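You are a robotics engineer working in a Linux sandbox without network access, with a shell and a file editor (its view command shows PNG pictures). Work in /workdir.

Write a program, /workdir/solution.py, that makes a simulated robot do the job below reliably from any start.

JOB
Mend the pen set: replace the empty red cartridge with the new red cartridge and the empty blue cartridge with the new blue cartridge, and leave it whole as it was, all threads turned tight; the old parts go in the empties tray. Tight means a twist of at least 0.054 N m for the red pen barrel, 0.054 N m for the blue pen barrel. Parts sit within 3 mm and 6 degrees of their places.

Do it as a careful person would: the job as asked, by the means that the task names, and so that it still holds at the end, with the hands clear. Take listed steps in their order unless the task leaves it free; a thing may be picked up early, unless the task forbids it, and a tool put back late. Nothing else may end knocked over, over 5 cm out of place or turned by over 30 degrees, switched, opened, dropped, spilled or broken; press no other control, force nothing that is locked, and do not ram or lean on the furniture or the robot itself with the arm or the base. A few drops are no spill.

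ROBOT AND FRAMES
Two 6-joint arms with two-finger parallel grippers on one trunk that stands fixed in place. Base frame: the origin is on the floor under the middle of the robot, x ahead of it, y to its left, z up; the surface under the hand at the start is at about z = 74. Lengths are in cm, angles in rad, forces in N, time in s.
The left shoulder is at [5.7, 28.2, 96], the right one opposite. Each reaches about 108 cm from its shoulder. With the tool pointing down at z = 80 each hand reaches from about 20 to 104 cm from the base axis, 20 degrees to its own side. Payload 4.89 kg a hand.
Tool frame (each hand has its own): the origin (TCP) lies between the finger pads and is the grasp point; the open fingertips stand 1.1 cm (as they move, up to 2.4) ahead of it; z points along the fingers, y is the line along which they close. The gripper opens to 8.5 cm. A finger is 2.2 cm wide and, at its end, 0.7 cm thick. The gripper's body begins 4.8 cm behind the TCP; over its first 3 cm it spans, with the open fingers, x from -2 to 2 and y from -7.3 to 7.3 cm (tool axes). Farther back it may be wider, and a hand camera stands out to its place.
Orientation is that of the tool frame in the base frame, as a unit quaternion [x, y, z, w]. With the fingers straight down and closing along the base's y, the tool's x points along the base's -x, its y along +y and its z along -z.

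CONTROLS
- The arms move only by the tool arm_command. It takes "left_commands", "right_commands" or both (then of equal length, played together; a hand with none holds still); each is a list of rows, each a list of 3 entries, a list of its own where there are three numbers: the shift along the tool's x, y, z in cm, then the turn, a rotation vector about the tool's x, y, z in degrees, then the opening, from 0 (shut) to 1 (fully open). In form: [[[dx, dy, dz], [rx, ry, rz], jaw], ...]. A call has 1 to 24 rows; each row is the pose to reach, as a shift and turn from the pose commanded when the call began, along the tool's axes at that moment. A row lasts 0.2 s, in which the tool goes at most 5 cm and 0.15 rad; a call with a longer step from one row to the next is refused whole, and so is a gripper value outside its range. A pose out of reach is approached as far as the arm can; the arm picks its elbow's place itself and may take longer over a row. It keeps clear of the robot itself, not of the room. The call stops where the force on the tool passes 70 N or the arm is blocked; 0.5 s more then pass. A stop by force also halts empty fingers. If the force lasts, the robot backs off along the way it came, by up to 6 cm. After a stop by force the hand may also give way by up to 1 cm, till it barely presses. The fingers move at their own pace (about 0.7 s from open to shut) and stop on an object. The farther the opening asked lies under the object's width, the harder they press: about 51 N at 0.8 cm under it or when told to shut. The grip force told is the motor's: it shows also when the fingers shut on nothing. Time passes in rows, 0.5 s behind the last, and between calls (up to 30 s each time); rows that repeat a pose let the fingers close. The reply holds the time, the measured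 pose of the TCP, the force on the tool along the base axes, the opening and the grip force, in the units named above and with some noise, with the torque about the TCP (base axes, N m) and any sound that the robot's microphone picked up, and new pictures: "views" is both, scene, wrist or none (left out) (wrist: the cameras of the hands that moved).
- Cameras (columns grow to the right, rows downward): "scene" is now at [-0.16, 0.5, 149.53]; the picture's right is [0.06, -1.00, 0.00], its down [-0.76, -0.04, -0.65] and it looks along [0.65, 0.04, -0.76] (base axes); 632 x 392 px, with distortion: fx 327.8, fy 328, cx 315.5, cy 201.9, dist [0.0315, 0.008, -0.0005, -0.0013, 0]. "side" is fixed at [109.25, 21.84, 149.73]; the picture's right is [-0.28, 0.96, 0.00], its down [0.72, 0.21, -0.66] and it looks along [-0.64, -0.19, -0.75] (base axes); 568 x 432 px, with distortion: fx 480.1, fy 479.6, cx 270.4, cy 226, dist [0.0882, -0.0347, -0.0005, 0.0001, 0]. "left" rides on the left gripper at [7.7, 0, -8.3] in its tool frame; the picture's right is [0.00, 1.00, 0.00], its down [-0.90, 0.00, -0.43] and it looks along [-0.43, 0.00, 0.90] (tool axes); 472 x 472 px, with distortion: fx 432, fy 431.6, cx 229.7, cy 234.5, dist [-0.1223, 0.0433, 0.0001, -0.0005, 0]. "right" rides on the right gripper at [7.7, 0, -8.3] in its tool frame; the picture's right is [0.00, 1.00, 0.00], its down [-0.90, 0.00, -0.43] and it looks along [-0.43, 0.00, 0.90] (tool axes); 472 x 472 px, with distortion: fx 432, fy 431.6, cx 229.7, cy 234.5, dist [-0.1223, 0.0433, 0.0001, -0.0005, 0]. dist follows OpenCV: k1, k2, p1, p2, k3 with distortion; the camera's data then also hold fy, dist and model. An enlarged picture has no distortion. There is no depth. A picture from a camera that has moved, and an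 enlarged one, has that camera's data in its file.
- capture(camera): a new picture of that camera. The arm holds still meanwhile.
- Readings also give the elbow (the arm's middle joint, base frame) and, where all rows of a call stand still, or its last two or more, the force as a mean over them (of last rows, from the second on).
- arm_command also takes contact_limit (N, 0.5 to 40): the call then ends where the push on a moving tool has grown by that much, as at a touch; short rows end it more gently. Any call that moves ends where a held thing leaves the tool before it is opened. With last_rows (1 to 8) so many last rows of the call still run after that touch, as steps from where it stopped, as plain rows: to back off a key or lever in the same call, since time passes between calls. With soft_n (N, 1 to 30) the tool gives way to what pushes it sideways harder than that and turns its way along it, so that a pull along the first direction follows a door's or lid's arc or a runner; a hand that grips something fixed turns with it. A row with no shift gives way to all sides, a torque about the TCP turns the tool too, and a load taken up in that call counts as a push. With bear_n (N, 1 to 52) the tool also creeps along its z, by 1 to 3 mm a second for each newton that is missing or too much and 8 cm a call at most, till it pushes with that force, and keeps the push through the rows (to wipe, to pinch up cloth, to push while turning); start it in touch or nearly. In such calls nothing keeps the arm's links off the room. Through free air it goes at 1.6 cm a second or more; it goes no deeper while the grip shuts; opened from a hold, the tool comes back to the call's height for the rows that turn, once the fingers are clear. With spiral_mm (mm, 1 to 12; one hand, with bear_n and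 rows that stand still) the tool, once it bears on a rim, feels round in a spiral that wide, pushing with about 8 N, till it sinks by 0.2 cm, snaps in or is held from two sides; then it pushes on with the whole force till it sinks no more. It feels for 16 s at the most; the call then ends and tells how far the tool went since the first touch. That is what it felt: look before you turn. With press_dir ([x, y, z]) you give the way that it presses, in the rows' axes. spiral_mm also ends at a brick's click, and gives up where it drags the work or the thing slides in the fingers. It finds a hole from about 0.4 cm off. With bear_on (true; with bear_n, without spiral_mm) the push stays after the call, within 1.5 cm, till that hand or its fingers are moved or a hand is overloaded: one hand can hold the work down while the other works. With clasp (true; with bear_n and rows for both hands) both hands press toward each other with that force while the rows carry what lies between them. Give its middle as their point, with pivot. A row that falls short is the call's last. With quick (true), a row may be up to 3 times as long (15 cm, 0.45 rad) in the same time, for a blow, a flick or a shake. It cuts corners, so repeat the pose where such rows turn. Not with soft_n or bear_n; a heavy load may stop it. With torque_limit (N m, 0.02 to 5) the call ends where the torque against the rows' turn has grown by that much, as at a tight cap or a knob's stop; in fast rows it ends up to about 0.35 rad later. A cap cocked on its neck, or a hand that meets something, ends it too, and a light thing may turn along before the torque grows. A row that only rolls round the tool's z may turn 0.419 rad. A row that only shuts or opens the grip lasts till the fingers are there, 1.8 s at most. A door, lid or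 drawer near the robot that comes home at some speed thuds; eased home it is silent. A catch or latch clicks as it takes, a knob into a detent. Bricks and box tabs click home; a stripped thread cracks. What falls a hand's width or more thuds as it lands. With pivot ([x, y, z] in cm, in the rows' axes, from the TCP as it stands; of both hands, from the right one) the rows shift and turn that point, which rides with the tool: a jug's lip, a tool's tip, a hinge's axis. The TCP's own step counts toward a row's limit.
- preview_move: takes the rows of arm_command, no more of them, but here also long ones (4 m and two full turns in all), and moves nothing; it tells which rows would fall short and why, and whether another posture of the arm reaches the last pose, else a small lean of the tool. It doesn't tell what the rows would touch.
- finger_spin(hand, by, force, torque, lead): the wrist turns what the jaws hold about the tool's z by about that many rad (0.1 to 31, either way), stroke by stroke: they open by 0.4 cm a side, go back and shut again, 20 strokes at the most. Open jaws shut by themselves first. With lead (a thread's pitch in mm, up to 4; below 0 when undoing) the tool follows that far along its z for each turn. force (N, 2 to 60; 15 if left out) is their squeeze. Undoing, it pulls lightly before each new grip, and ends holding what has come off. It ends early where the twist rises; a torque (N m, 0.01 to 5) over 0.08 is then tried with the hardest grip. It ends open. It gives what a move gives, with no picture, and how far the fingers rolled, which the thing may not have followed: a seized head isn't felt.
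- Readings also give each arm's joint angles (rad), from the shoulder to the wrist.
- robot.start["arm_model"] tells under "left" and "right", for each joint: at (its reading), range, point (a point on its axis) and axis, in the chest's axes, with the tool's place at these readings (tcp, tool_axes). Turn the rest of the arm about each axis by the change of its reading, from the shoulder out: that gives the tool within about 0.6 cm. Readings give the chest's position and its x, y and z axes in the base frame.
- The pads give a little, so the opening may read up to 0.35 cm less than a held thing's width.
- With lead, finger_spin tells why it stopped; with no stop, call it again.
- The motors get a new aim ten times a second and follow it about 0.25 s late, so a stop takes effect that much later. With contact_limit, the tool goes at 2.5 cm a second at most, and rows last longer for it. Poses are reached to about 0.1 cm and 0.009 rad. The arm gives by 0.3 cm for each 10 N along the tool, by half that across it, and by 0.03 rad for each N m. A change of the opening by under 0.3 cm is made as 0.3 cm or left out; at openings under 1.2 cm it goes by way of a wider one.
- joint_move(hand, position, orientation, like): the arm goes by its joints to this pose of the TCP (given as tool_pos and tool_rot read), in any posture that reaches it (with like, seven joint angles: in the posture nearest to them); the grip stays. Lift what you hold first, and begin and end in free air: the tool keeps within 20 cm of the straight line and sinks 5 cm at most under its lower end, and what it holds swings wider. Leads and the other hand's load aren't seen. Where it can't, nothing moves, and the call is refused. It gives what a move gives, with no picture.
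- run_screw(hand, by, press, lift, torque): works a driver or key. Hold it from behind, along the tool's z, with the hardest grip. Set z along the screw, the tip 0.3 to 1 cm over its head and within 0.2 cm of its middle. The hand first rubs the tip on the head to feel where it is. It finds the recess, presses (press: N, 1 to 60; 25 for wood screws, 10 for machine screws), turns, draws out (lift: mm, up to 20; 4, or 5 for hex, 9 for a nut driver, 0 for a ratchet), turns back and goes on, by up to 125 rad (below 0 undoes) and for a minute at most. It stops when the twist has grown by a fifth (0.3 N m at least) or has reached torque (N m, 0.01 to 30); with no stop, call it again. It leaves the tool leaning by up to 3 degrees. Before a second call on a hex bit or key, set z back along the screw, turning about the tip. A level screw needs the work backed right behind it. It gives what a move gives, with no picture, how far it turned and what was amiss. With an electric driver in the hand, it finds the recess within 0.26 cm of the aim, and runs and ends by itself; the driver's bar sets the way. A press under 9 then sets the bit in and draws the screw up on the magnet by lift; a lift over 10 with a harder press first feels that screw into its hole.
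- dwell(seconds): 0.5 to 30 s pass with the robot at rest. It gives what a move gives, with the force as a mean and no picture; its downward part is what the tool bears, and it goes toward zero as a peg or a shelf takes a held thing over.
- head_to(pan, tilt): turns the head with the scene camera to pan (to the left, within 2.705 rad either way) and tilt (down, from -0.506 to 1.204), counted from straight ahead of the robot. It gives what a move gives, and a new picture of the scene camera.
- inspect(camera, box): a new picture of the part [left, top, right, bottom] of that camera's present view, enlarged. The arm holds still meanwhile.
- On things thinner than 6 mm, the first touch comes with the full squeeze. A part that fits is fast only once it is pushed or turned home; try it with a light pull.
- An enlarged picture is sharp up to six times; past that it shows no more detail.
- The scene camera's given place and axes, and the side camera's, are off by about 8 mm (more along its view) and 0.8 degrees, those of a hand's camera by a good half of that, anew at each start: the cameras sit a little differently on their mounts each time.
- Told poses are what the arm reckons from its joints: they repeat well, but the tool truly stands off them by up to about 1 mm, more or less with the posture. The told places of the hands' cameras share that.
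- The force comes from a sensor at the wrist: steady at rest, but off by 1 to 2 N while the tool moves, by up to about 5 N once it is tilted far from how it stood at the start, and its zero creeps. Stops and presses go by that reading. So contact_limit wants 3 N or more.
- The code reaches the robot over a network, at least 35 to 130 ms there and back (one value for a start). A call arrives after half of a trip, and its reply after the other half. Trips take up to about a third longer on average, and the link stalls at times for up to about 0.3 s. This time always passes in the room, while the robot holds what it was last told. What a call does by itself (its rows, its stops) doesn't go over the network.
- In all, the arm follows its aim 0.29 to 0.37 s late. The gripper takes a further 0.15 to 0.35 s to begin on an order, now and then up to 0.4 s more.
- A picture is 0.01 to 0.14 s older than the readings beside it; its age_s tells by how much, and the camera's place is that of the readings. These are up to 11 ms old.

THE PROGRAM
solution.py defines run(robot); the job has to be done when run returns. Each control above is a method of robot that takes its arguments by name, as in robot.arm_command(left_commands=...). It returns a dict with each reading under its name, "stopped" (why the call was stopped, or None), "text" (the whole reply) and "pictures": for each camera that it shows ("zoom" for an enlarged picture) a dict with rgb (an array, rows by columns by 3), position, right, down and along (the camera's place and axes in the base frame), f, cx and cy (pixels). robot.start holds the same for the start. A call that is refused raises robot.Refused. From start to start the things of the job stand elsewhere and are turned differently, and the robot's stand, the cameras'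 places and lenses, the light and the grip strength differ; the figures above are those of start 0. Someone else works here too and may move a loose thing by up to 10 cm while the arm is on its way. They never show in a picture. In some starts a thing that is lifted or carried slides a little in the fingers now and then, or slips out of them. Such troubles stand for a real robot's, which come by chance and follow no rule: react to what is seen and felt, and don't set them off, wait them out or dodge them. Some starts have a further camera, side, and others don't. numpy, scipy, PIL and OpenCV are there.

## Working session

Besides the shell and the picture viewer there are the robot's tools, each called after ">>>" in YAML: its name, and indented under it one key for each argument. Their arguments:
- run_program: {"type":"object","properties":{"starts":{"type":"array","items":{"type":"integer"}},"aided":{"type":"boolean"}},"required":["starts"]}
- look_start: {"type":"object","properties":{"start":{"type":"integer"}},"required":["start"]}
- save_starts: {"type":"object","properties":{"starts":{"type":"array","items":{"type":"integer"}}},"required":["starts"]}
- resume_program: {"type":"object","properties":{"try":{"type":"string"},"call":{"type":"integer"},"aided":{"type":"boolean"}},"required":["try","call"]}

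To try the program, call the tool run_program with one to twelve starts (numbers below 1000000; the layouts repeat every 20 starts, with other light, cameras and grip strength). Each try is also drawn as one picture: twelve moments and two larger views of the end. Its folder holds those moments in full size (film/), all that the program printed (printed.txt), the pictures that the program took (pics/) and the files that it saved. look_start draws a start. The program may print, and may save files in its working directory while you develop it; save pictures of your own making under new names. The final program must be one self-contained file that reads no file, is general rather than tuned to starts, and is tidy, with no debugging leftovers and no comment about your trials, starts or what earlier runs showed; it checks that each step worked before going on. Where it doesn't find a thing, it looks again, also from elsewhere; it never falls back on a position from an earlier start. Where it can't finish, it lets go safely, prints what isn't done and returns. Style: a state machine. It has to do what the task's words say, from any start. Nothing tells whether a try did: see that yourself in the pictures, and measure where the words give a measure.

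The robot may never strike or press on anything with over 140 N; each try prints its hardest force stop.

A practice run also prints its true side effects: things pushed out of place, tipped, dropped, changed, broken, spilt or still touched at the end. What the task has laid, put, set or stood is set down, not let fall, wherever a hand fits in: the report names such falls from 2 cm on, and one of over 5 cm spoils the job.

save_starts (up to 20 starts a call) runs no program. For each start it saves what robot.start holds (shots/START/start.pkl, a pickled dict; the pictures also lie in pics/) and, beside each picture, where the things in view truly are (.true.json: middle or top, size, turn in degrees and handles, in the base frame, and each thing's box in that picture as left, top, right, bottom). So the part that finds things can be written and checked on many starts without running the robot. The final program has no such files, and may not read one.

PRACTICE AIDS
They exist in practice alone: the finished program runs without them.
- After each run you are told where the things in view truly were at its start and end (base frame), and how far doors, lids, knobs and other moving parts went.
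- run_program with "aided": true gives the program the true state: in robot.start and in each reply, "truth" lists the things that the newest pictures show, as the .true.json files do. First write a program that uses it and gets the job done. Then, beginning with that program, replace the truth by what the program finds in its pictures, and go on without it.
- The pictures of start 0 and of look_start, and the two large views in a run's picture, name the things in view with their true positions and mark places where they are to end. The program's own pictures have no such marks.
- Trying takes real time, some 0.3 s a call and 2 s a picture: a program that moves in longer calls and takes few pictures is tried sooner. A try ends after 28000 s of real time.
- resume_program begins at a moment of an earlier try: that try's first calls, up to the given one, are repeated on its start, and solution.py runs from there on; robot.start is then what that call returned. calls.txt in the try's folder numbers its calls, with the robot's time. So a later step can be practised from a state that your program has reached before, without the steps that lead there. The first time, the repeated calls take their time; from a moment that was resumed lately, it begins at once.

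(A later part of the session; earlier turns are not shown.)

View /workdir/v/m.png

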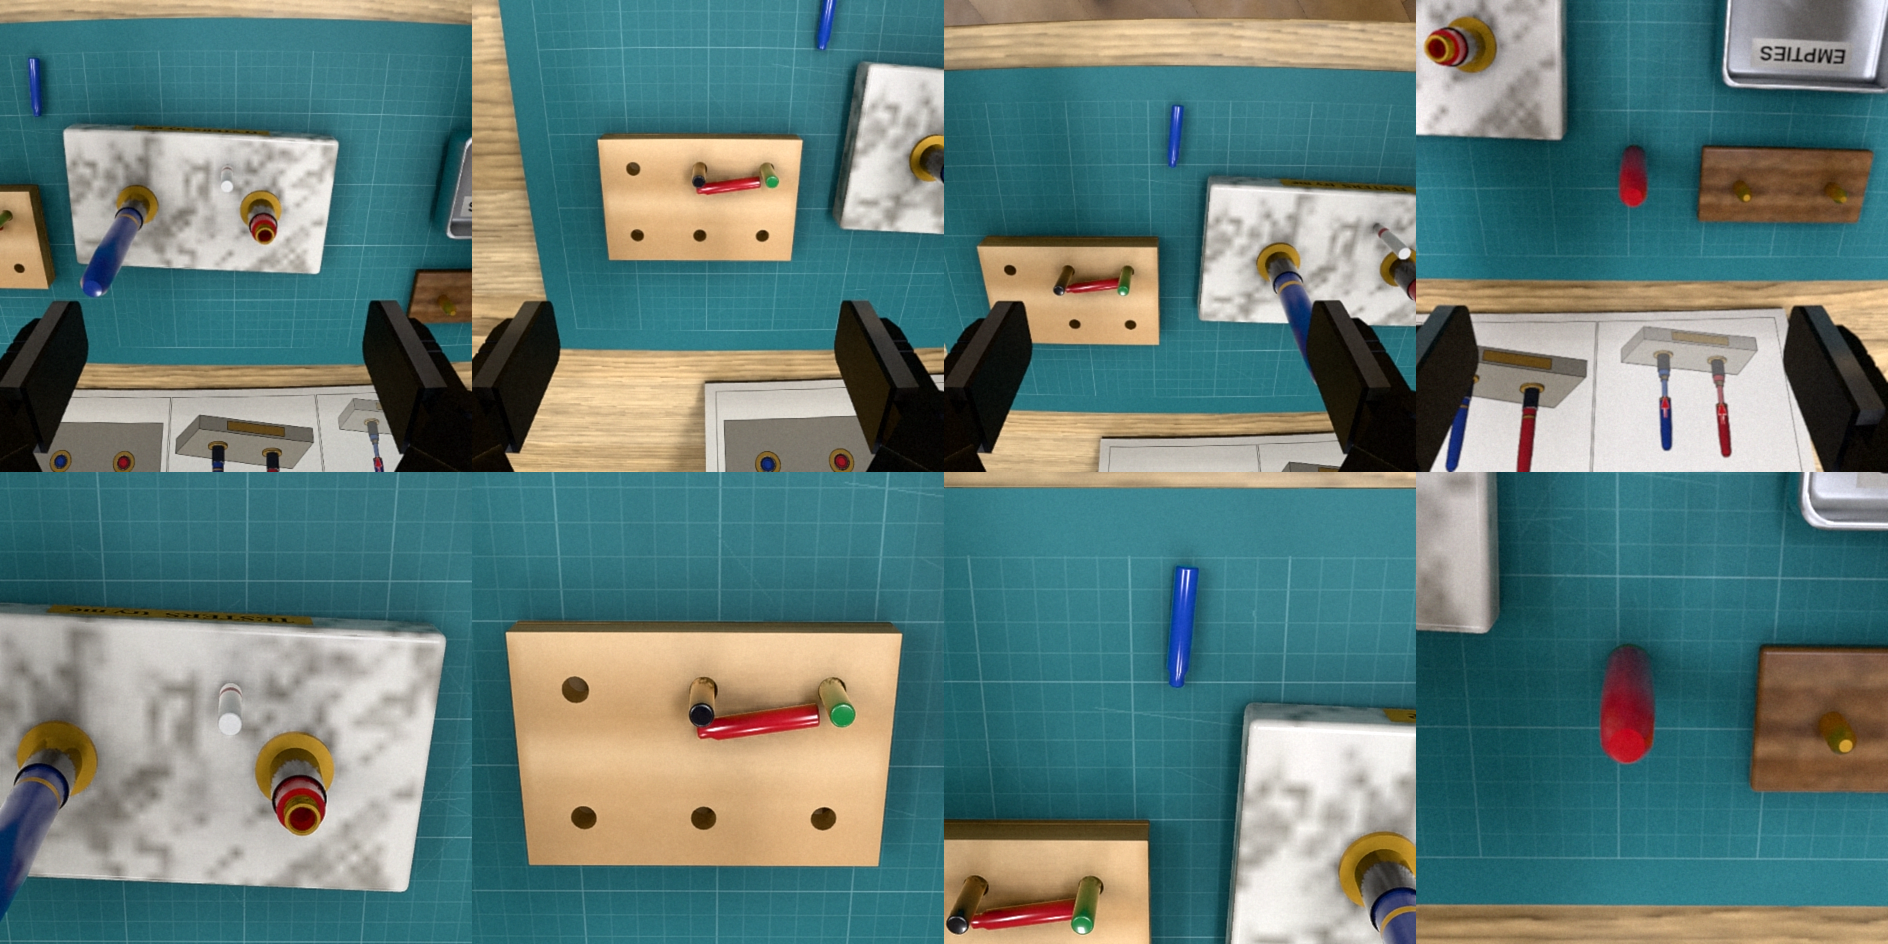

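```bash
cd /workdir && ls -la . src && cat build.sh && cat src/a_head.py src/b_vision.py
```

```text
.:
total 172
drwxr-xr-x  9 agent agent  4096 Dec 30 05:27 .
drwxr-xr-x 22 root  root   4096 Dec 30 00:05 ..
drwxr-xr-x  2 agent agent  4096 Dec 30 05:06 __pycache__
-rwxr-xr-x  1 agent agent   349 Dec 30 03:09 build.sh
-rw-r--r--  1 agent agent  2573 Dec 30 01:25 cal0.py
-rw-r--r--  1 agent agent  1892 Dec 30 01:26 cal1.py
-rw-r--r--  1 agent agent  3362 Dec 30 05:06 dev.py
-rw-r--r--  1 agent agent  2686 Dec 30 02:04 exp1.py
-rw-r--r--  1 agent agent  1218 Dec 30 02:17 exp2.py
-rw-r--r--  1 agent agent   987 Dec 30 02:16 g1.py
-rw-r--r--  1 agent agent  2708 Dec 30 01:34 lib0.py
-rw-r--r--  1 agent agent  1009 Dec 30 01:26 m1.py
-rw-r--r--  1 agent agent   422 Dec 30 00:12 mont.py
drwxr-xr-x  2 agent agent  4096 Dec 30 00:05 pics
-rw-r--r--  1 agent agent   995 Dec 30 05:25 reach.py
drwxr-xr-x 49 agent agent  4096 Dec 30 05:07 runs
-rw-r--r--  1 agent agent   364 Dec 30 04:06 short.py
drwxr-xr-x 22 agent agent  4096 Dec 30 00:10 shots
-rw-r--r--  1 agent agent 55593 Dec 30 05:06 solution.py
drwxr-xr-x  2 agent agent  4096 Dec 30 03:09 src
-rw-r--r--  1 agent agent  1224 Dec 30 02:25 st1.py
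drwxr-xr-x  3 agent agent  4096 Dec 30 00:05 start0
-rw-r--r--  1 agent agent  1046 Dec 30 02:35 t2.py
-rw-r--r--  1 agent agent  1501 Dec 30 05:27 t_cal.py
-rw-r--r--  1 agent agent   999 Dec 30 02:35 t_coarse.py
-rw-r--r--  1 agent agent   934 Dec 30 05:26 t_fl.py
-rw-r--r--  1 agent agent   469 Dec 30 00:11 tab.py
drwxr-xr-x  2 agent agent  4096 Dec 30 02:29 v
-rw-r--r--  1 agent agent  1941 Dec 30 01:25 vis0.py

src:
total 72
drwxr-xr-x 2 agent agent  4096 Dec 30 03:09 .
drwxr-xr-x 9 agent agent  4096 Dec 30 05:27 ..
-rw-r--r-- 1 agent agent  3042 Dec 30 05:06 a_head.py
-rw-r--r-- 1 agent agent 13453 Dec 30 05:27 b_vision.py
-rw-r--r-- 1 agent agent  2313 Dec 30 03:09 c_parts.py
-rw-r--r-- 1 agent agent  8114 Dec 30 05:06 d_arm.py
-rw-r--r-- 1 agent agent  4228 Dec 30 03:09 e_bench.py
-rw-r--r-- 1 agent agent 20983 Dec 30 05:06 f_job.py
#!/bin/bash
# ./build.sh            -> final solution.py
# ./build.sh dev [hook] -> with logging harness (and a hook file)
cd /workdir
cat src/[a-z]_*.py > solution.py
if [ "$1" = dev ]; then echo "CFG = {}" >> solution.py; [ -n "$2" ] && cat "$2" >> solution.py; cat dev.py >> solution.py; fi
python3 -m py_compile solution.py && wc -l solution.py
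"""Mend a two-pen desk set: swap both ink cartridges and screw the barrels back on.

For each pen, red first, the barrel is unscrewed and stood on a peg of the rest, the
empty cartridge is pulled while the other hand holds the stand down and is laid in the
tray, the new one is pushed home, and the barrel is screwed tight again.

Lengths are in cm, angles in rad, forces in N; positions are in the base frame.
"""
from collections import Counter
from contextlib import suppress
from dataclasses import dataclass, replace
from enum import Enum, auto
from itertools import product

import cv2
import numpy as np
from scipy.ndimage import gaussian_filter1d, maximum_filter
from scipy.optimize import least_squares, minimize
from scipy.spatial.transform import Rotation

# Heights.
TABLE = 74.0
MAT_TOP = TABLE + 0.8
STAND_TOP = MAT_TOP + 2.25
FLANGE_TOP = MAT_TOP + 2.55     # the gold ring round the foot of each pen
NECK_TOP = MAT_TOP + 6.5        # the threaded neck of a nib section
THREAD_START = MAT_TOP + 6.1    # a barrel's foot, resting loose on its thread
BARREL_SEAT = MAT_TOP + 5.8     # a barrel's foot, screwed home
CARTRIDGE_SEAT = MAT_TOP + 5.3  # a cartridge's nose, pushed home
HOLDER_TOP = MAT_TOP + 1.7
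HOLE_FLOOR = MAT_TOP + 0.4
REST_TOP = MAT_TOP + 0.8
PEG_TOP = MAT_TOP + 2.8
TRAY_FLOOR = MAT_TOP + 0.4
TRAY_RIM = MAT_TOP + 2.5
LEAFLET_TOP = MAT_TOP + 26.0
LOOKOUT = MAT_TOP + 18.0        # the TCP's height for a look at what lies below

# Sizes; places on a block are counted along and across it from its middle.
PEN_OFFSET = 4.2
FLANGE_RADIUS = 1.385
FLANGE_THICKNESS = 0.2
BARREL_RADIUS, BARREL_LENGTH = 0.775, 7.3
CARTRIDGE_RADIUS, CARTRIDGE_LENGTH = 0.365, 3.8
TRAY_WALL = 0.45
PEGS = ((-3.0, 0.0), (3.0, 0.0))
HOLES = tuple(product((-4.0, 0.0, 4.0), (-2.2, 2.2)))
LEAFLET_FOOT = 15.0             # the leaflet leans back from this far behind the mat's middle
TABLE_END = 48.0                # farther than this beside the mat's middle, furniture may stand
THREAD_LEAD = 0.1 / (2 * np.pi)

# The hands.
FULL_OPENING = 8.5
FINGERTIP = 2.4                 # shut fingertips stand this far ahead of the TCP
FINGER_HALF_WIDTH = 1.1
GIVE = 0.03                     # cm that the arm yields along the tool for each N
WRIST_SWING = 2.9               # the wrist's roll is used this far either way
EASY_YAW = np.radians(131)      # both hands can turn this far anywhere over the mat
MOST_ROWS = 24

# Forces and twists (N m).
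TOUCH = 4.0
HOLD_DOWN = 35.0
FIRMEST_PUSH = 48.0
TIGHT = 0.1

MOST_STROKES = 8
MOST_TRIES = 5


class Setback(Exception):
    """A step did not work out; it may be tried again."""


class Slipped(Setback):
    """The part that was being carried has left the fingers."""


def heading(angle):
    return np.array([np.cos(angle), np.sin(angle)])


def bearing(vector):
    return np.arctan2(vector[1], vector[0])


def wrapped(angle, period=2 * np.pi):
    return (angle + period / 2) % period - period / 2


def ramp(value, zero, one):
    return np.clip((value - zero) / (one - zero), 0.0, 1.0)


# ---------------------------------------------------------------- pictures

class View:
    """A picture with its camera; mount corrects the camera's told place and turn."""

    def __init__(self, picture, mount=np.zeros(6)):
        self.image = picture["rgb"].astype(np.float32)
        axes = np.array([picture["right"], picture["down"], picture["along"]], float).T
        self.told_axes = Rotation.from_matrix(axes).as_matrix()
        self.told_position = np.array(picture["position"], float)
        self.focal = np.array([picture["f"], picture.get("fy", picture["f"])])
        self.middle = np.array([picture["cx"], picture["cy"]])
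        self.distortion = np.array(picture.get("dist", np.zeros(5)), float)
        self.remount(mount)

    def remount(self, mount):
        self.position = self.told_position + self.told_axes @ mount[:3]
        self.axes = self.told_axes @ Rotation.from_rotvec(mount[3:]).as_matrix()

    def rays(self, points):
        """Directions to the points, in the camera's axes."""
        return (np.asarray(points, float) - self.position) @ self.axes

    def project(self, points):
        rays = self.rays(points)
        depth = np.maximum(rays[..., 2], 1e-3)
        x, y = rays[..., 0] / depth, rays[..., 1] / depth
        k1, k2, p1, p2, k3 = self.distortion
        r2 = np.minimum(x * x + y * y, 2.0)
        gain = 1 + r2 * (k1 + r2 * (k2 + r2 * k3))
        bent = np.stack([x * gain + 2 * p1 * x * y + p2 * (r2 + 2 * x * x),
                         y * gain + 2 * p2 * x * y + p1 * (r2 + 2 * y * y)], -1)
        return bent * self.focal + self.middle

    def sample(self, points, image=None):
        """The picture's values where a 2-D array of points shows; NaN outside it."""
        pixels = np.clip(self.project(points), -1e4, 1e4).astype(np.float32)
        return cv2.remap(self.image if image is None else image, pixels, None,
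                         cv2.INTER_LINEAR, borderValue=(np.nan,) * 4)


def at_height(xy, z):
    return np.concatenate([xy, np.broadcast_to(z, xy.shape[:-1])[..., None]], -1)


def square_grid(centre, half, step):
    offsets = step * np.arange(-round(half / step), round(half / step) + 1)
    return np.stack(np.meshgrid(offsets, offsets, indexing="ij"), -1) + centre


def teal(rgb):
    """How much a colour is the mat's, from 0 to 1."""
    r, g, b = np.moveaxis(rgb, -1, 0)
    return ramp((np.minimum(g, b) - r) / (g + 15), 0.15, 0.3) * ramp(b / (g + 5), 1.35, 1.2)


def warmth(rgb):
    return (rgb[..., 0] - rgb[..., 2]) / (rgb[..., 0] + rgb[..., 2] + 20)


def gold(rgb):
    return (rgb[..., :2].mean(-1) - rgb[..., 2]) / (rgb.mean(-1) + 20)


def ink(rgb, colour):
    """How purely red or blue a colour is; wood, gold and teal come out near 0."""
    r, g, b = np.moveaxis(rgb, -1, 0)
    if colour == "red":
        return (r - np.maximum(g, b) - 1.5 * np.maximum(g - b, 0)) / (r + 25)
    return (b - np.maximum(g, r) - 0.3 * np.maximum(g - r, 0)) / (b + 25)


def strongest_edges(signal, margin):
    """For each row, the index of its steepest rise and the same to a fraction."""
    slope = gaussian_filter1d(np.nan_to_num(signal), 2.0, axis=1, order=1)
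    index = margin + np.argmax(slope[:, margin:-margin], axis=1)
    before, peak, after = (slope[np.arange(len(slope)), index + k] for k in (-1, 0, 1))
    bend = np.minimum(before - 2 * peak + after, -1e-6)
    return index, index + np.clip(0.5 * (before - after) / bend, -1, 1)


def beside(samples, index, offsets):
    """The mean colour of each row at these offsets from its index."""
    return samples[np.arange(len(samples))[:, None], index[:, None] + offsets].mean(1)


# ---------------------------------------------------------------- blocks on the mat

@dataclass(eq=False)
class Block:
    """A flat, oblong thing; yaw is the heading of its long side."""
    name: str
    length: float
    width: float
    top: float
    wooden: bool = False
    centre: np.ndarray = None
    yaw: float = np.pi / 2

    def put(self, centre, yaw):
        self.centre = np.array(centre, float)
        self.yaw += wrapped(yaw - self.yaw, np.pi)

    @property
    def axes(self):
        return np.array([heading(self.yaw), heading(self.yaw + np.pi / 2)])

    def point(self, spot):
        return self.centre + np.asarray(spot, float) @ self.axes

    def spot(self, xy):
        return (xy - self.centre) @ self.axes.T

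    def covers(self, xy, margin=0.0):
        half = np.array([self.length, self.width]) / 2 + margin
        return (np.abs(self.spot(xy)) <= half).all(-1)


def find_mat(view, mat):
    """Place the mat on the largest teal patch ahead of the robot, if it has its size."""
    step = 0.5
    grid = square_grid(np.array([70.0, 0.0]), 60.0, step)
    mask = (teal(np.nan_to_num(view.sample(at_height(grid, MAT_TOP)))) > 0.5) & (grid[..., 0] < 110)
    count, labels, stats, _ = cv2.connectedComponentsWithStats(mask.astype(np.uint8))
    if count < 2:
        return False
    patch = grid[labels == 1 + np.argmax(stats[1:, cv2.CC_STAT_AREA])]
    centre, sides, angle = cv2.minAreaRect(patch.astype(np.float32))
    if abs(max(sides) - mat.length) > 7 or abs(min(sides) - mat.width) > 7:
        return False
    mat.put(centre, np.radians(angle + (90 if sides[0] < sides[1] else 0)))
    return True


def match_block(view, block, around, reach, mat, others):
    """Place a block roughly: where its shape is filled with its tint and ringed by mat."""
    step = 0.5
    grid = square_grid(around, reach + block.length / 2 + 3, step)
    rgb = view.sample(at_height(grid, (block.top + MAT_TOP) / 2))
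    tint = ramp(warmth(rgb), 0.03, 0.12) if block.wooden else ramp(warmth(rgb), 0.24, 0.16)
    ground = np.nan_to_num(teal(rgb), nan=0.5).astype(np.float32)
    body = np.nan_to_num((1 - teal(rgb)) * tint, nan=0.5).astype(np.float32)
    taken = np.any([~mat.covers(grid)] + [other.covers(grid, 0.7) for other in others], 0)
    body[taken], ground[taken] = 0.0, 0.7
    cells = square_grid(np.zeros(2), block.length / 2 + 5, step)
    near = np.linalg.norm(grid - around, axis=-1) <= reach
    best = (1.4, None, None)
    for yaw in np.radians(np.arange(0, 180, 4)):
        shape = Block("", block.length, block.width, block.top, centre=np.zeros(2), yaw=yaw)
        inside = shape.covers(cells)
        ring = shape.covers(cells, 2.0) & ~shape.covers(cells, 0.5)
        score = near * sum(cv2.filter2D(image, -1, (kernel / kernel.sum()).astype(np.float32))
                           for image, kernel in ((body, inside), (ground, ring)))
        peak = np.unravel_index(np.argmax(score), score.shape)
        if score[peak] > best[0]:
            best = (score[peak], grid[peak], yaw)
    if best[1] is not None:
        block.put(*best[1:])
    return best[1] is not None


def find_stand(view, stand, mat):
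    """Place the stand roughly, by its pens; its yaw heads from the blue to the red one."""
    grid = square_grid(mat.centre, mat.length / 2, 0.5)
    grid = grid[None, mat.covers(grid, -2.5)]
    feet = []
    for colour in ("red", "blue"):
        column = np.mean([ramp(ink(np.nan_to_num(view.sample(at_height(grid, z))), colour), 0, 0.4)
                          for z in BARREL_SEAT + np.linspace(0.5, 7.0, 10)], 0)
        if column.max() < 0.4:
            return False
        feet.append(grid[column > 0.93 * column.max()].mean(0))
    if abs(np.linalg.norm(feet[0] - feet[1]) - 2 * PEN_OFFSET) > 2.5:
        return False
    stand.centre, stand.yaw = np.mean(feet, 0), bearing(feet[0] - feet[1])
    return True


def outline_edges(view, block, window):
    """Points along a block's outline, their normals, and how far out the mat begins."""
    spots, normals = [], []
    half = np.array([block.length, block.width]) / 2
    for axis, sign in product((0, 1), (-1, 1)):
        for along in np.arange(0.9 - half[1 - axis], half[1 - axis] - 0.8, 0.25):
            spots.append(np.roll([sign * half[axis], along], axis))
            normals.append(np.roll([sign, 0], axis))
    points, normals = block.point(spots), np.array(normals) @ block.axes
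    side_shows = ((view.position[:2] - points) * normals).sum(1) > 0
    height = np.where(side_shows, MAT_TOP, block.top)
    step, margin = 0.03, 10
    offsets = step * np.arange(-round(window / step) - margin, round(window / step) + margin + 1)
    lines = points[:, None] + offsets[:, None] * normals[:, None]
    rgb = view.sample(at_height(lines, height[:, None]))
    index, fine = strongest_edges(teal(rgb) + (rgb @ [-2, 1, 1]) / 200, margin)
    gap = np.arange(5, margin)
    found = (np.isfinite(rgb).all((1, 2)) & (teal(beside(rgb, index, gap)) > 0.7)
             & (teal(beside(rgb, index, -gap)) < 0.5))
    return points[found], normals[found], offsets[0] + step * fine[found]


def fit_outline(view, block):
    """Refine a block's place by its outline on the mat; keep it where that fails."""
    trial = Block("", block.length, block.width, block.top, centre=block.centre, yaw=block.yaw)
    for window in (1.5, 0.8, 0.4):
        points, normals, offsets = outline_edges(view, trial, window)
        if len(points) < 25:
            return False
        arms = points - trial.centre
        effect = np.c_[normals, arms[:, 0] * normals[:, 1] - arms[:, 1] * normals[:, 0],
                       np.ones(len(points))]
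        fit = least_squares(lambda x: np.r_[effect @ x - offsets, 1.5 * x[3]], np.zeros(4),
                            loss="cauchy", f_scale=window / 5)
        trial.put(trial.centre + fit.x[:2], trial.yaw + fit.x[2])
    close = np.abs(fit.fun[:-1]) < 0.15
    sides = np.round(normals[close] @ trial.axes.T)
    seen = [np.sum(sides[:, axis] == sign) >= 5 for axis, sign in product((0, 1), (-1, 1))]
    if sum(seen) < 3 or abs(fit.x[3]) > 0.4:
        return False
    block.put(trial.centre, trial.yaw)
    return True


# ---------------------------------------------------------------- the pens' flanges

def flange_edges(view, centre, window):
    """Rays, in the camera's axes, to where a flange's gold meets the marble."""
    step, margin = 0.02, 10
    count = round(window / step) + margin
    radii = FLANGE_RADIUS + step * np.arange(-count, count + 1)
    spokes = heading(np.linspace(0, 2 * np.pi, 90, endpoint=False)).T
    rgb = view.sample(at_height(centre + radii[:, None] * spokes[:, None], FLANGE_TOP))
    index, fine = strongest_edges(rgb @ [-0.5, -0.5, 1], margin)
    inner, outer = beside(rgb, index, np.arange(-8, -4)), beside(rgb, index, np.arange(5, 10))
    found = (np.isfinite(rgb).all((1, 2)) & (gold(inner) > gold(outer) + 0.12)
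             & (inner[:, 1] > 0.55 * inner[:, 0]) & (np.abs(gold(outer)) < 0.33)
             & (outer[:, 0] < 1.25 * outer[:, 1]) & (outer.mean(1) > 50))
    edges = centre + (radii[0] + step * fine)[:, None] * spokes
    return view.rays(at_height(edges[found], FLANGE_TOP))


def flange_misses(view, rays, centre):
    """By how much each ray passes outside a flange that stands at centre."""
    directions = rays @ view.axes.T
    slopes, start = directions[:, :2] / directions[:, 2:], view.position[:2] - centre
    nearest = -(slopes @ start) / np.maximum((slopes ** 2).sum(1), 1e-9)
    top = FLANGE_TOP - view.position[2]
    drop = np.clip(nearest, top - FLANGE_THICKNESS, top)
    return np.linalg.norm(start + slopes * drop[:, None], axis=1) - FLANGE_RADIUS


def fit_flange(view, centre):
    """The middle of the flange near centre and the rays to its edge, or None."""
    for window in (0.35, 0.25, 0.15):
        rays = flange_edges(view, centre, window)
        if len(rays) < 25:
            return None
        fit = least_squares(lambda xy: flange_misses(view, rays, xy), centre,
                            loss="cauchy", f_scale=window / 6)
        centre = fit.x
    return (centre, rays) if np.sum(np.abs(fit.fun) < 0.05) >= 25 else None


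def fit_stand(view, stand, socket):
    """Refine the stand's place by its outline, then the pen at socket by its flange."""
    outlined = fit_outline(view, stand)
    near, far = fit_flange(view, stand.point(socket)), fit_flange(view, stand.point(-socket))
    if near and far and abs(np.linalg.norm(near[0] - far[0]) - 2 * PEN_OFFSET) < 0.2:
        stand.put(stand.centre, bearing(near[0] - far[0]))
    elif not (outlined and near and np.linalg.norm(near[0] - stand.point(socket)) < 0.35):
        return outlined
    stand.put(near[0] - socket @ stand.axes, stand.yaw)
    return True


def solve_mount(sightings):
    """A hand camera's mounting error from (view, side, middle, rays) of both flanges."""
    middles = [np.mean([middle for _, s, middle, _ in sightings if s == side], 0)
               for side in (1, -1)]

    def misses(x):
        parts = []
        for view, side, _, rays in sightings:
            view.remount(x[:6])
            parts.append(flange_misses(view, rays, x[6:8] if side > 0 else x[8:10]))
        return np.concatenate(parts)

    def priors(x):
        spacing = np.linalg.norm(x[6:8] - x[8:10]) - 2 * PEN_OFFSET
        return np.r_[x[:3] / (0.4, 0.4, 0.8), x[3:6] / 0.008, spacing / 0.005]

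    x = np.r_[np.zeros(6), middles[0], middles[1]]
    weights = 1.0
    for _ in range(4):
        x = least_squares(lambda x: np.r_[misses(x) * weights / 0.08, priors(x)], x,
                          x_scale="jac", max_nfev=8).x
        errors = np.abs(misses(x))
        weights = 1 / np.hypot(1, errors / max(0.03, 3 * np.median(errors)))
    return x[:6], np.median(errors)
```

```bash
cd /workdir && cat src/c_parts.py src/d_arm.py src/e_bench.py
```

```text
# ---------------------------------------------------------------- loose parts

class Place(Enum):
    SEATED = auto()     # screwed or pushed home on its pen
    PERCHED = auto()    # on its pen, but not fast
    STORED = auto()     # upright in the holder or on the rest
    HELD = auto()
    LOOSE = auto()      # somewhere near its last known place
    DISCARDED = auto()


class Part:
    """A barrel or a cartridge. It is gripped upright, hang above its foot."""

    def __init__(self, name, pen, radius, length, hang):
        self.name, self.pen = name, pen
        self.radius, self.length, self.hang = radius, length, hang
        self.opening = 2 * radius + 1.3     # fingers this far apart go round it freely
        self.place = self.base = self.spot = self.foot = self.last_seen = None

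    def put(self, place, base=None, spot=None, foot=None):
        self.place, self.base, self.spot, self.foot = place, base, spot, foot

    def lose(self, xy):
        self.put(Place.LOOSE)
        self.last_seen = xy

    @property
    def xy(self):
        return self.base.point(self.spot)


class Pen:
    """One pen and the parts that belong to it; socket is its place on the stand."""

    def __init__(self, colour, side, stand, holder):
        self.colour, self.socket = colour, np.array([side * PEN_OFFSET, 0.0])
        self.barrel = Part(f"{colour} barrel", self, BARREL_RADIUS, BARREL_LENGTH, 4.4)
        self.empty, self.new = (Part(f"{age} {colour} cartridge", self, CARTRIDGE_RADIUS,
                                     CARTRIDGE_LENGTH, 4.0) for age in ("empty", "new"))
        self.barrel.put(Place.SEATED, stand, self.socket, BARREL_SEAT)
        self.empty.put(Place.SEATED, stand, self.socket, CARTRIDGE_SEAT)
        self.new.put(Place.STORED, holder, None, HOLE_FLOOR)
        self.turned = 0.0                   # how far the barrel has been screwed back on


def inked(view, part, xy, foot):
    """How strongly the part's colour shows where it would stand."""
    ring = np.vstack([np.zeros(2), 0.6 * part.radius * heading(np.arange(6) * np.pi / 3).T])
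    heights = foot + part.length * np.linspace(0.5, 1.0, 10)
    rgb = view.sample(at_height(np.tile(xy + ring, (len(heights), 1, 1)), heights[:, None]))
    return np.percentile(ink(np.nan_to_num(rgb), part.pen.colour), 80)


# ---------------------------------------------------------------- arms

@dataclass(eq=False)
class Pose:
    """A hand's pose. At yaw 0 its camera is on the robot's side; lean points the way
    that the wrist leans out from above the fingers and is as long as that angle."""
    xy: np.ndarray
    z: float
    yaw: float = 0.0
    lean: np.ndarray = (0.0, 0.0)

    @property
    def position(self):
        return np.r_[self.xy, self.z]

    @property
    def rotation(self):
        return (Rotation.from_rotvec([-self.lean[1], self.lean[0], 0.0])
                * Rotation.from_rotvec([0.0, 0.0, self.yaw]) * Rotation.from_quat([0, 1, 0, 0]))

    def at(self, z):
        return replace(self, z=z)

    def shifted(self, shift):
        return replace(self, xy=self.xy + shift[:2], z=self.z + shift[2])

    def backed(self, distance):
        """Drawn back along the fingers."""
        return self.shifted(self.rotation.apply([0.0, 0.0, -distance]))

    def gap(self, other):
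        """How far another pose is off, a turn counted at 10 cm from the TCP."""
        return np.linalg.norm(np.r_[other.position - self.position, 10 * (other.yaw - self.yaw),
                                    10 * np.subtract(other.lean, self.lean)])

    def path_to(self, goal, stride, swing):
        """Poses that lead to the goal in steps of at most stride cm and swing rad."""
        first, last = (np.r_[pose.position, pose.yaw, pose.lean] for pose in (self, goal))
        way = last - first
        steps = max(np.linalg.norm(way[:3]) / stride, (abs(way[3]) + np.hypot(*way[4:])) / swing)
        return [Pose(v[:2], v[2], v[3], v[4:]) for v in np.linspace(first, last, int(steps) + 2)[1:]]


def hand_shape(width):
    """Points that fill a hand at this opening, in the tool's axes."""
    half, knuckle = width / 2, 6.3 + 0.13 * width
    z = np.r_[-20:-2.5:1.0, -2.0, -1.4, -0.6, 0.2, 1.0, 1.7, FINGERTIP][:, None, None]
    outer = np.interp(z, (-10, -7, -6, -2, -1.4, 1.7, FINGERTIP),
                      (4.2, knuckle, knuckle, half + 3.3, half + 1.25, half + 1.25, half + 0.7))
    inner = np.where(z > -4.8, half, 0.0)
    x = np.interp(z, (-10, -8, -4.8, -1.4), (3.8, 2, 2, FINGER_HALF_WIDTH)) * np.linspace(-1, 1, 7)
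    y = inner + (outer - inner) * np.linspace(0, 1, 6)[:, None]
    side = np.stack(np.broadcast_arrays(x, y, z), -1).reshape(-1, 3)
    camera = list(product(np.linspace(-5.4, 9.8, 16), (-1.4, 0, 1.4), (-11.6, -8.2)))
    return np.vstack([side, side * (1, -1, 1), camera])


class Arm:
    """One arm with its hand, its camera and the part that it holds."""

    def __init__(self, robot, name, readings):
        self.robot, self.name, self.readings = robot, name, readings
        self.side = 1 if name == "left" else -1
        self.roll_sign = np.sign(robot.start["arm_model"][name]["axis"][6][2])
        self.aim = self.pose        # the pose last commanded
        self.mount = None
        self.opening = FULL_OPENING
        self.load = None
        self.foot = np.zeros(3)     # the held part's lower end, in the tool's axes

    def reading(self, key):
        return np.array(self.readings[f"{self.name}_{key}"], float)

    @property
    def twist(self):
        """The wrist's roll from the middle of its range, counted like yaw."""
        return self.roll_sign * self.reading("joint angles")[6]

    @property
    def pose(self):
        return self.as_pose(self.reading("tool_pos"), Rotation.from_quat(self.reading("tool_rot")))

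    def as_pose(self, position, rotation):
        up = rotation.apply([0.0, 0.0, -1.0])
        lean = up[:2] / np.sinc(np.arccos(min(up[2], 1.0)) / np.pi)
        yaw = -(Pose(position[:2], position[2], 0.0, lean).rotation.inv() * rotation).as_rotvec()[2]
        return Pose(position[:2], position[2], self.twist + wrapped(yaw - self.twist), lean)

    def shape(self):
        """Points that fill the hand and what it holds, in the tool's axes."""
        points = hand_shape(self.opening)
        if self.load is None:
            return points
        ring = at_height(self.load.radius * heading(np.arange(8) * np.pi / 4).T, 0.0)
        return np.vstack([points, self.foot + ring, self.foot / 2 + ring])

    def send(self, rows, **options):
        """Play rows of (shift, turn); raise Slipped if the held part goes missing."""
        start, (shift, turn) = self.aim, rows[-1]
        commands = [[np.asarray(row[0], float).tolist(), np.degrees(row[1]).tolist(),
                     self.opening / FULL_OPENING] for row in rows]
        reply = self.robot.arm_command(**{f"{self.name}_commands": commands}, **options)
        self.readings.update(reply)
        if reply["stopped"] or "bear_n" in options:
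            self.aim = self.pose
        else:
            self.aim = self.as_pose(start.position + start.rotation.apply(shift),
                                    start.rotation * Rotation.from_rotvec(turn))
        if self.load is not None and self.reading("grip_width") < self.load.radius:
            part, self.load = self.load, None
            back = start.xy - self.pose.xy
            part.lose(self.pose.xy + back * min(1.0, 3.0 / (np.linalg.norm(back) + 1e-6)))
            raise Slipped(f"the {part.name} slipped from the fingers")
        return reply

    def stay(self, rows=3, **options):
        return self.send([(np.zeros(3), np.zeros(3))] * rows, **options)

    def force(self):
        """The steady upward force on the tool."""
        self.stay()
        return self.reading("mean force")[2]

    def follow(self, goal, stride=4.0, **options):
        """Go straight to a pose; False if the robot stopped on the way."""
        path = self.aim.path_to(goal, stride, 0.12)
        for first in range(0, len(path), MOST_ROWS):
            origin, back = self.aim.position, self.aim.rotation.inv()
            rows = [(back.apply(pose.position - origin), (back * pose.rotation).as_rotvec())
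                    for pose in path[first:first + MOST_ROWS]]
            if self.send(rows, **options)["stopped"]:
                return False
        return True

    def move(self, goal, stride=4.0):
        """Go straight to a pose through free air."""
        for attempt in range(3):
            if self.aim.gap(self.pose) > 0.25:
                self.aim = self.pose
            if self.aim.gap(goal) < 0.01:
                return
            if attempt == 2 or not self.follow(goal, stride):
                raise Setback(f"the {self.name} hand did not get where it should")

    def feel(self, goal, stride=0.2):
        """Creep to a pose; True if the hand met something first."""
        return not self.follow(goal, stride, contact_limit=TOUCH)

    def roll(self, angle, lead=0.0, swing=0.4, **options):
        """Turn clockwise about the fingers, advancing by lead per rad; False if stopped."""
        steps = int(abs(angle) / swing) + 1
        for first in range(0, steps, MOST_ROWS):
            turns = angle / steps * np.arange(1, min(MOST_ROWS, steps - first) + 1)
            if self.send([((0, 0, lead * t), (0, 0, t)) for t in turns], **options)["stopped"]:
                return False
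        return True

    def open(self, opening):
        """Set the fingers' opening, letting go of what they hold."""
        self.load = None
        if opening != self.opening:
            self.opening = opening
            self.stay(2)

    def grip(self, part, gently=False):
        """Shut the fingers; True if they stop on something as thick as the part."""
        self.open(2 * part.radius - 0.35 if gently else 0.0)
        return (self.reading("finger_force") > 8.0
                and abs(self.reading("grip_width") - 2 * part.radius) < 0.3)

    def hold(self, part, foot):
        """Note that the gripped part, whose lower end is at foot, is carried from now on."""
        self.load, self.foot = part, self.pose.rotation.inv().apply(foot - self.pose.position)
        part.put(Place.HELD)

    def look(self):
        picture = self.robot.capture(camera=self.name)["pictures"][self.name]
        return View(picture) if self.mount is None else View(picture, self.mount)


# ---------------------------------------------------------------- what stands where

class Bench:
    """The things of the job, and the room that they leave for a hand."""

    def __init__(self):
        self.mat = Block("mat", 64.0, 28.0, MAT_TOP)
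        self.stand = Block("pen stand", 18.0, 10.0, STAND_TOP)
        self.holder = Block("cartridge holder", 12.0, 8.0, HOLDER_TOP, wooden=True)
        self.tray = Block("empties tray", 10.0, 7.5, TRAY_RIM)
        self.rest = Block("barrel rest", 11.0, 5.0, REST_TOP, wooden=True)
        self.blocks = (self.stand, self.holder, self.tray, self.rest)
        self.pens = [Pen(colour, side, self.stand, self.holder)
                     for colour, side in (("red", 1), ("blue", -1))]
        self.parts = [part for pen in self.pens for part in (pen.barrel, pen.empty, pen.new)]

    def others(self, block):
        return [other for other in self.blocks if other is not block and other.centre is not None]

    def posts(self):
        """(place, radius, top) of all that sticks up from the blocks and the mat."""
        for pen in self.pens:
            yield self.stand.point(pen.socket), FLANGE_RADIUS, FLANGE_TOP
            yield self.stand.point(pen.socket), 0.9, NECK_TOP
        for spot in PEGS:
            yield self.rest.point(spot), 0.5, PEG_TOP
        for spot in HOLES:
            yield self.holder.point(spot), CARTRIDGE_RADIUS, HOLE_FLOOR + CARTRIDGE_LENGTH
        for part in self.parts:
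            if part.spot is not None:
                yield part.xy, part.radius, part.foot + part.length

    def ground(self, xy, margin=0.0):
        """The height of the mat and the blocks at these places, all grown by the margin."""
        along, across = np.moveaxis(self.mat.spot(xy), -1, 0)
        leaflet = MAT_TOP + 1.9 * (margin - across - LEAFLET_FOOT)
        height = np.clip(np.where(np.abs(along) > TABLE_END, np.inf, leaflet), MAT_TOP, LEAFLET_TOP)
        for block in self.blocks:
            top = block.top
            if block is self.tray:
                top = np.where(block.covers(xy, -TRAY_WALL - margin), TRAY_FLOOR, top)
            height = np.where(block.covers(xy, margin), np.maximum(height, top), height)
        return height

    def headroom(self, shape, pose, margin, spare=None):
        """How far a hand could sink; a post at the spared place does not count."""
        points = pose.position + pose.rotation.apply(shape)
        xy = points[:, :2]
        height = self.ground(xy, margin)
        for place, radius, top in self.posts():
            if spare is None or np.linalg.norm(place - spare) > 0.6:
                near = ((xy - place) ** 2).sum(1) < (radius + margin) ** 2
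                height[near] = np.maximum(height[near], top)
        return np.min(points[:, 2] - height - np.where(shape[:, 2] < -1.5, margin, 0.0))

    def roomiest(self, choices, spare=None):
        """The first choice, a list of (shape, pose), among those with the most room."""
        choices = [choice for choice in choices
                   if all(abs(pose.yaw) <= EASY_YAW for _, pose in choice)]
        for margin in (1.0, 0.6, 0.3, 0.1):
            for choice in choices:
                if all(self.headroom(shape, pose, margin, spare) >= 0 for shape, pose in choice):
                    return [pose for _, pose in choice]
        return None

    def crossing_height(self, shape, start, goal):
        """A height at which a hand passes clear over all between two poses."""
        low = max(start.z, goal.z)
        path = [start.at(low)] + start.at(low).path_to(goal.at(low), 1.5, 0.25)
        return low + max(0.0, 0.8 - min(self.headroom(shape, pose, 1.0) for pose in path))

    def free_spots(self, near):
        """Places on the mat with room round them, the nearest first."""
        grid = self.mat.point(list(product(np.arange(-28, 29, 2.0), np.arange(-6, 11, 2.0))))
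        room = np.zeros(len(grid))
        for margin in np.arange(1.0, 8.0):
            room += self.ground(grid, margin) <= MAT_TOP
        for place, _, _ in self.posts():
            room = np.minimum(room, np.linalg.norm(grid - place, axis=1) - 1)
        return grid[np.argsort(np.linalg.norm(grid - near, axis=1) - 10 * room)]
```

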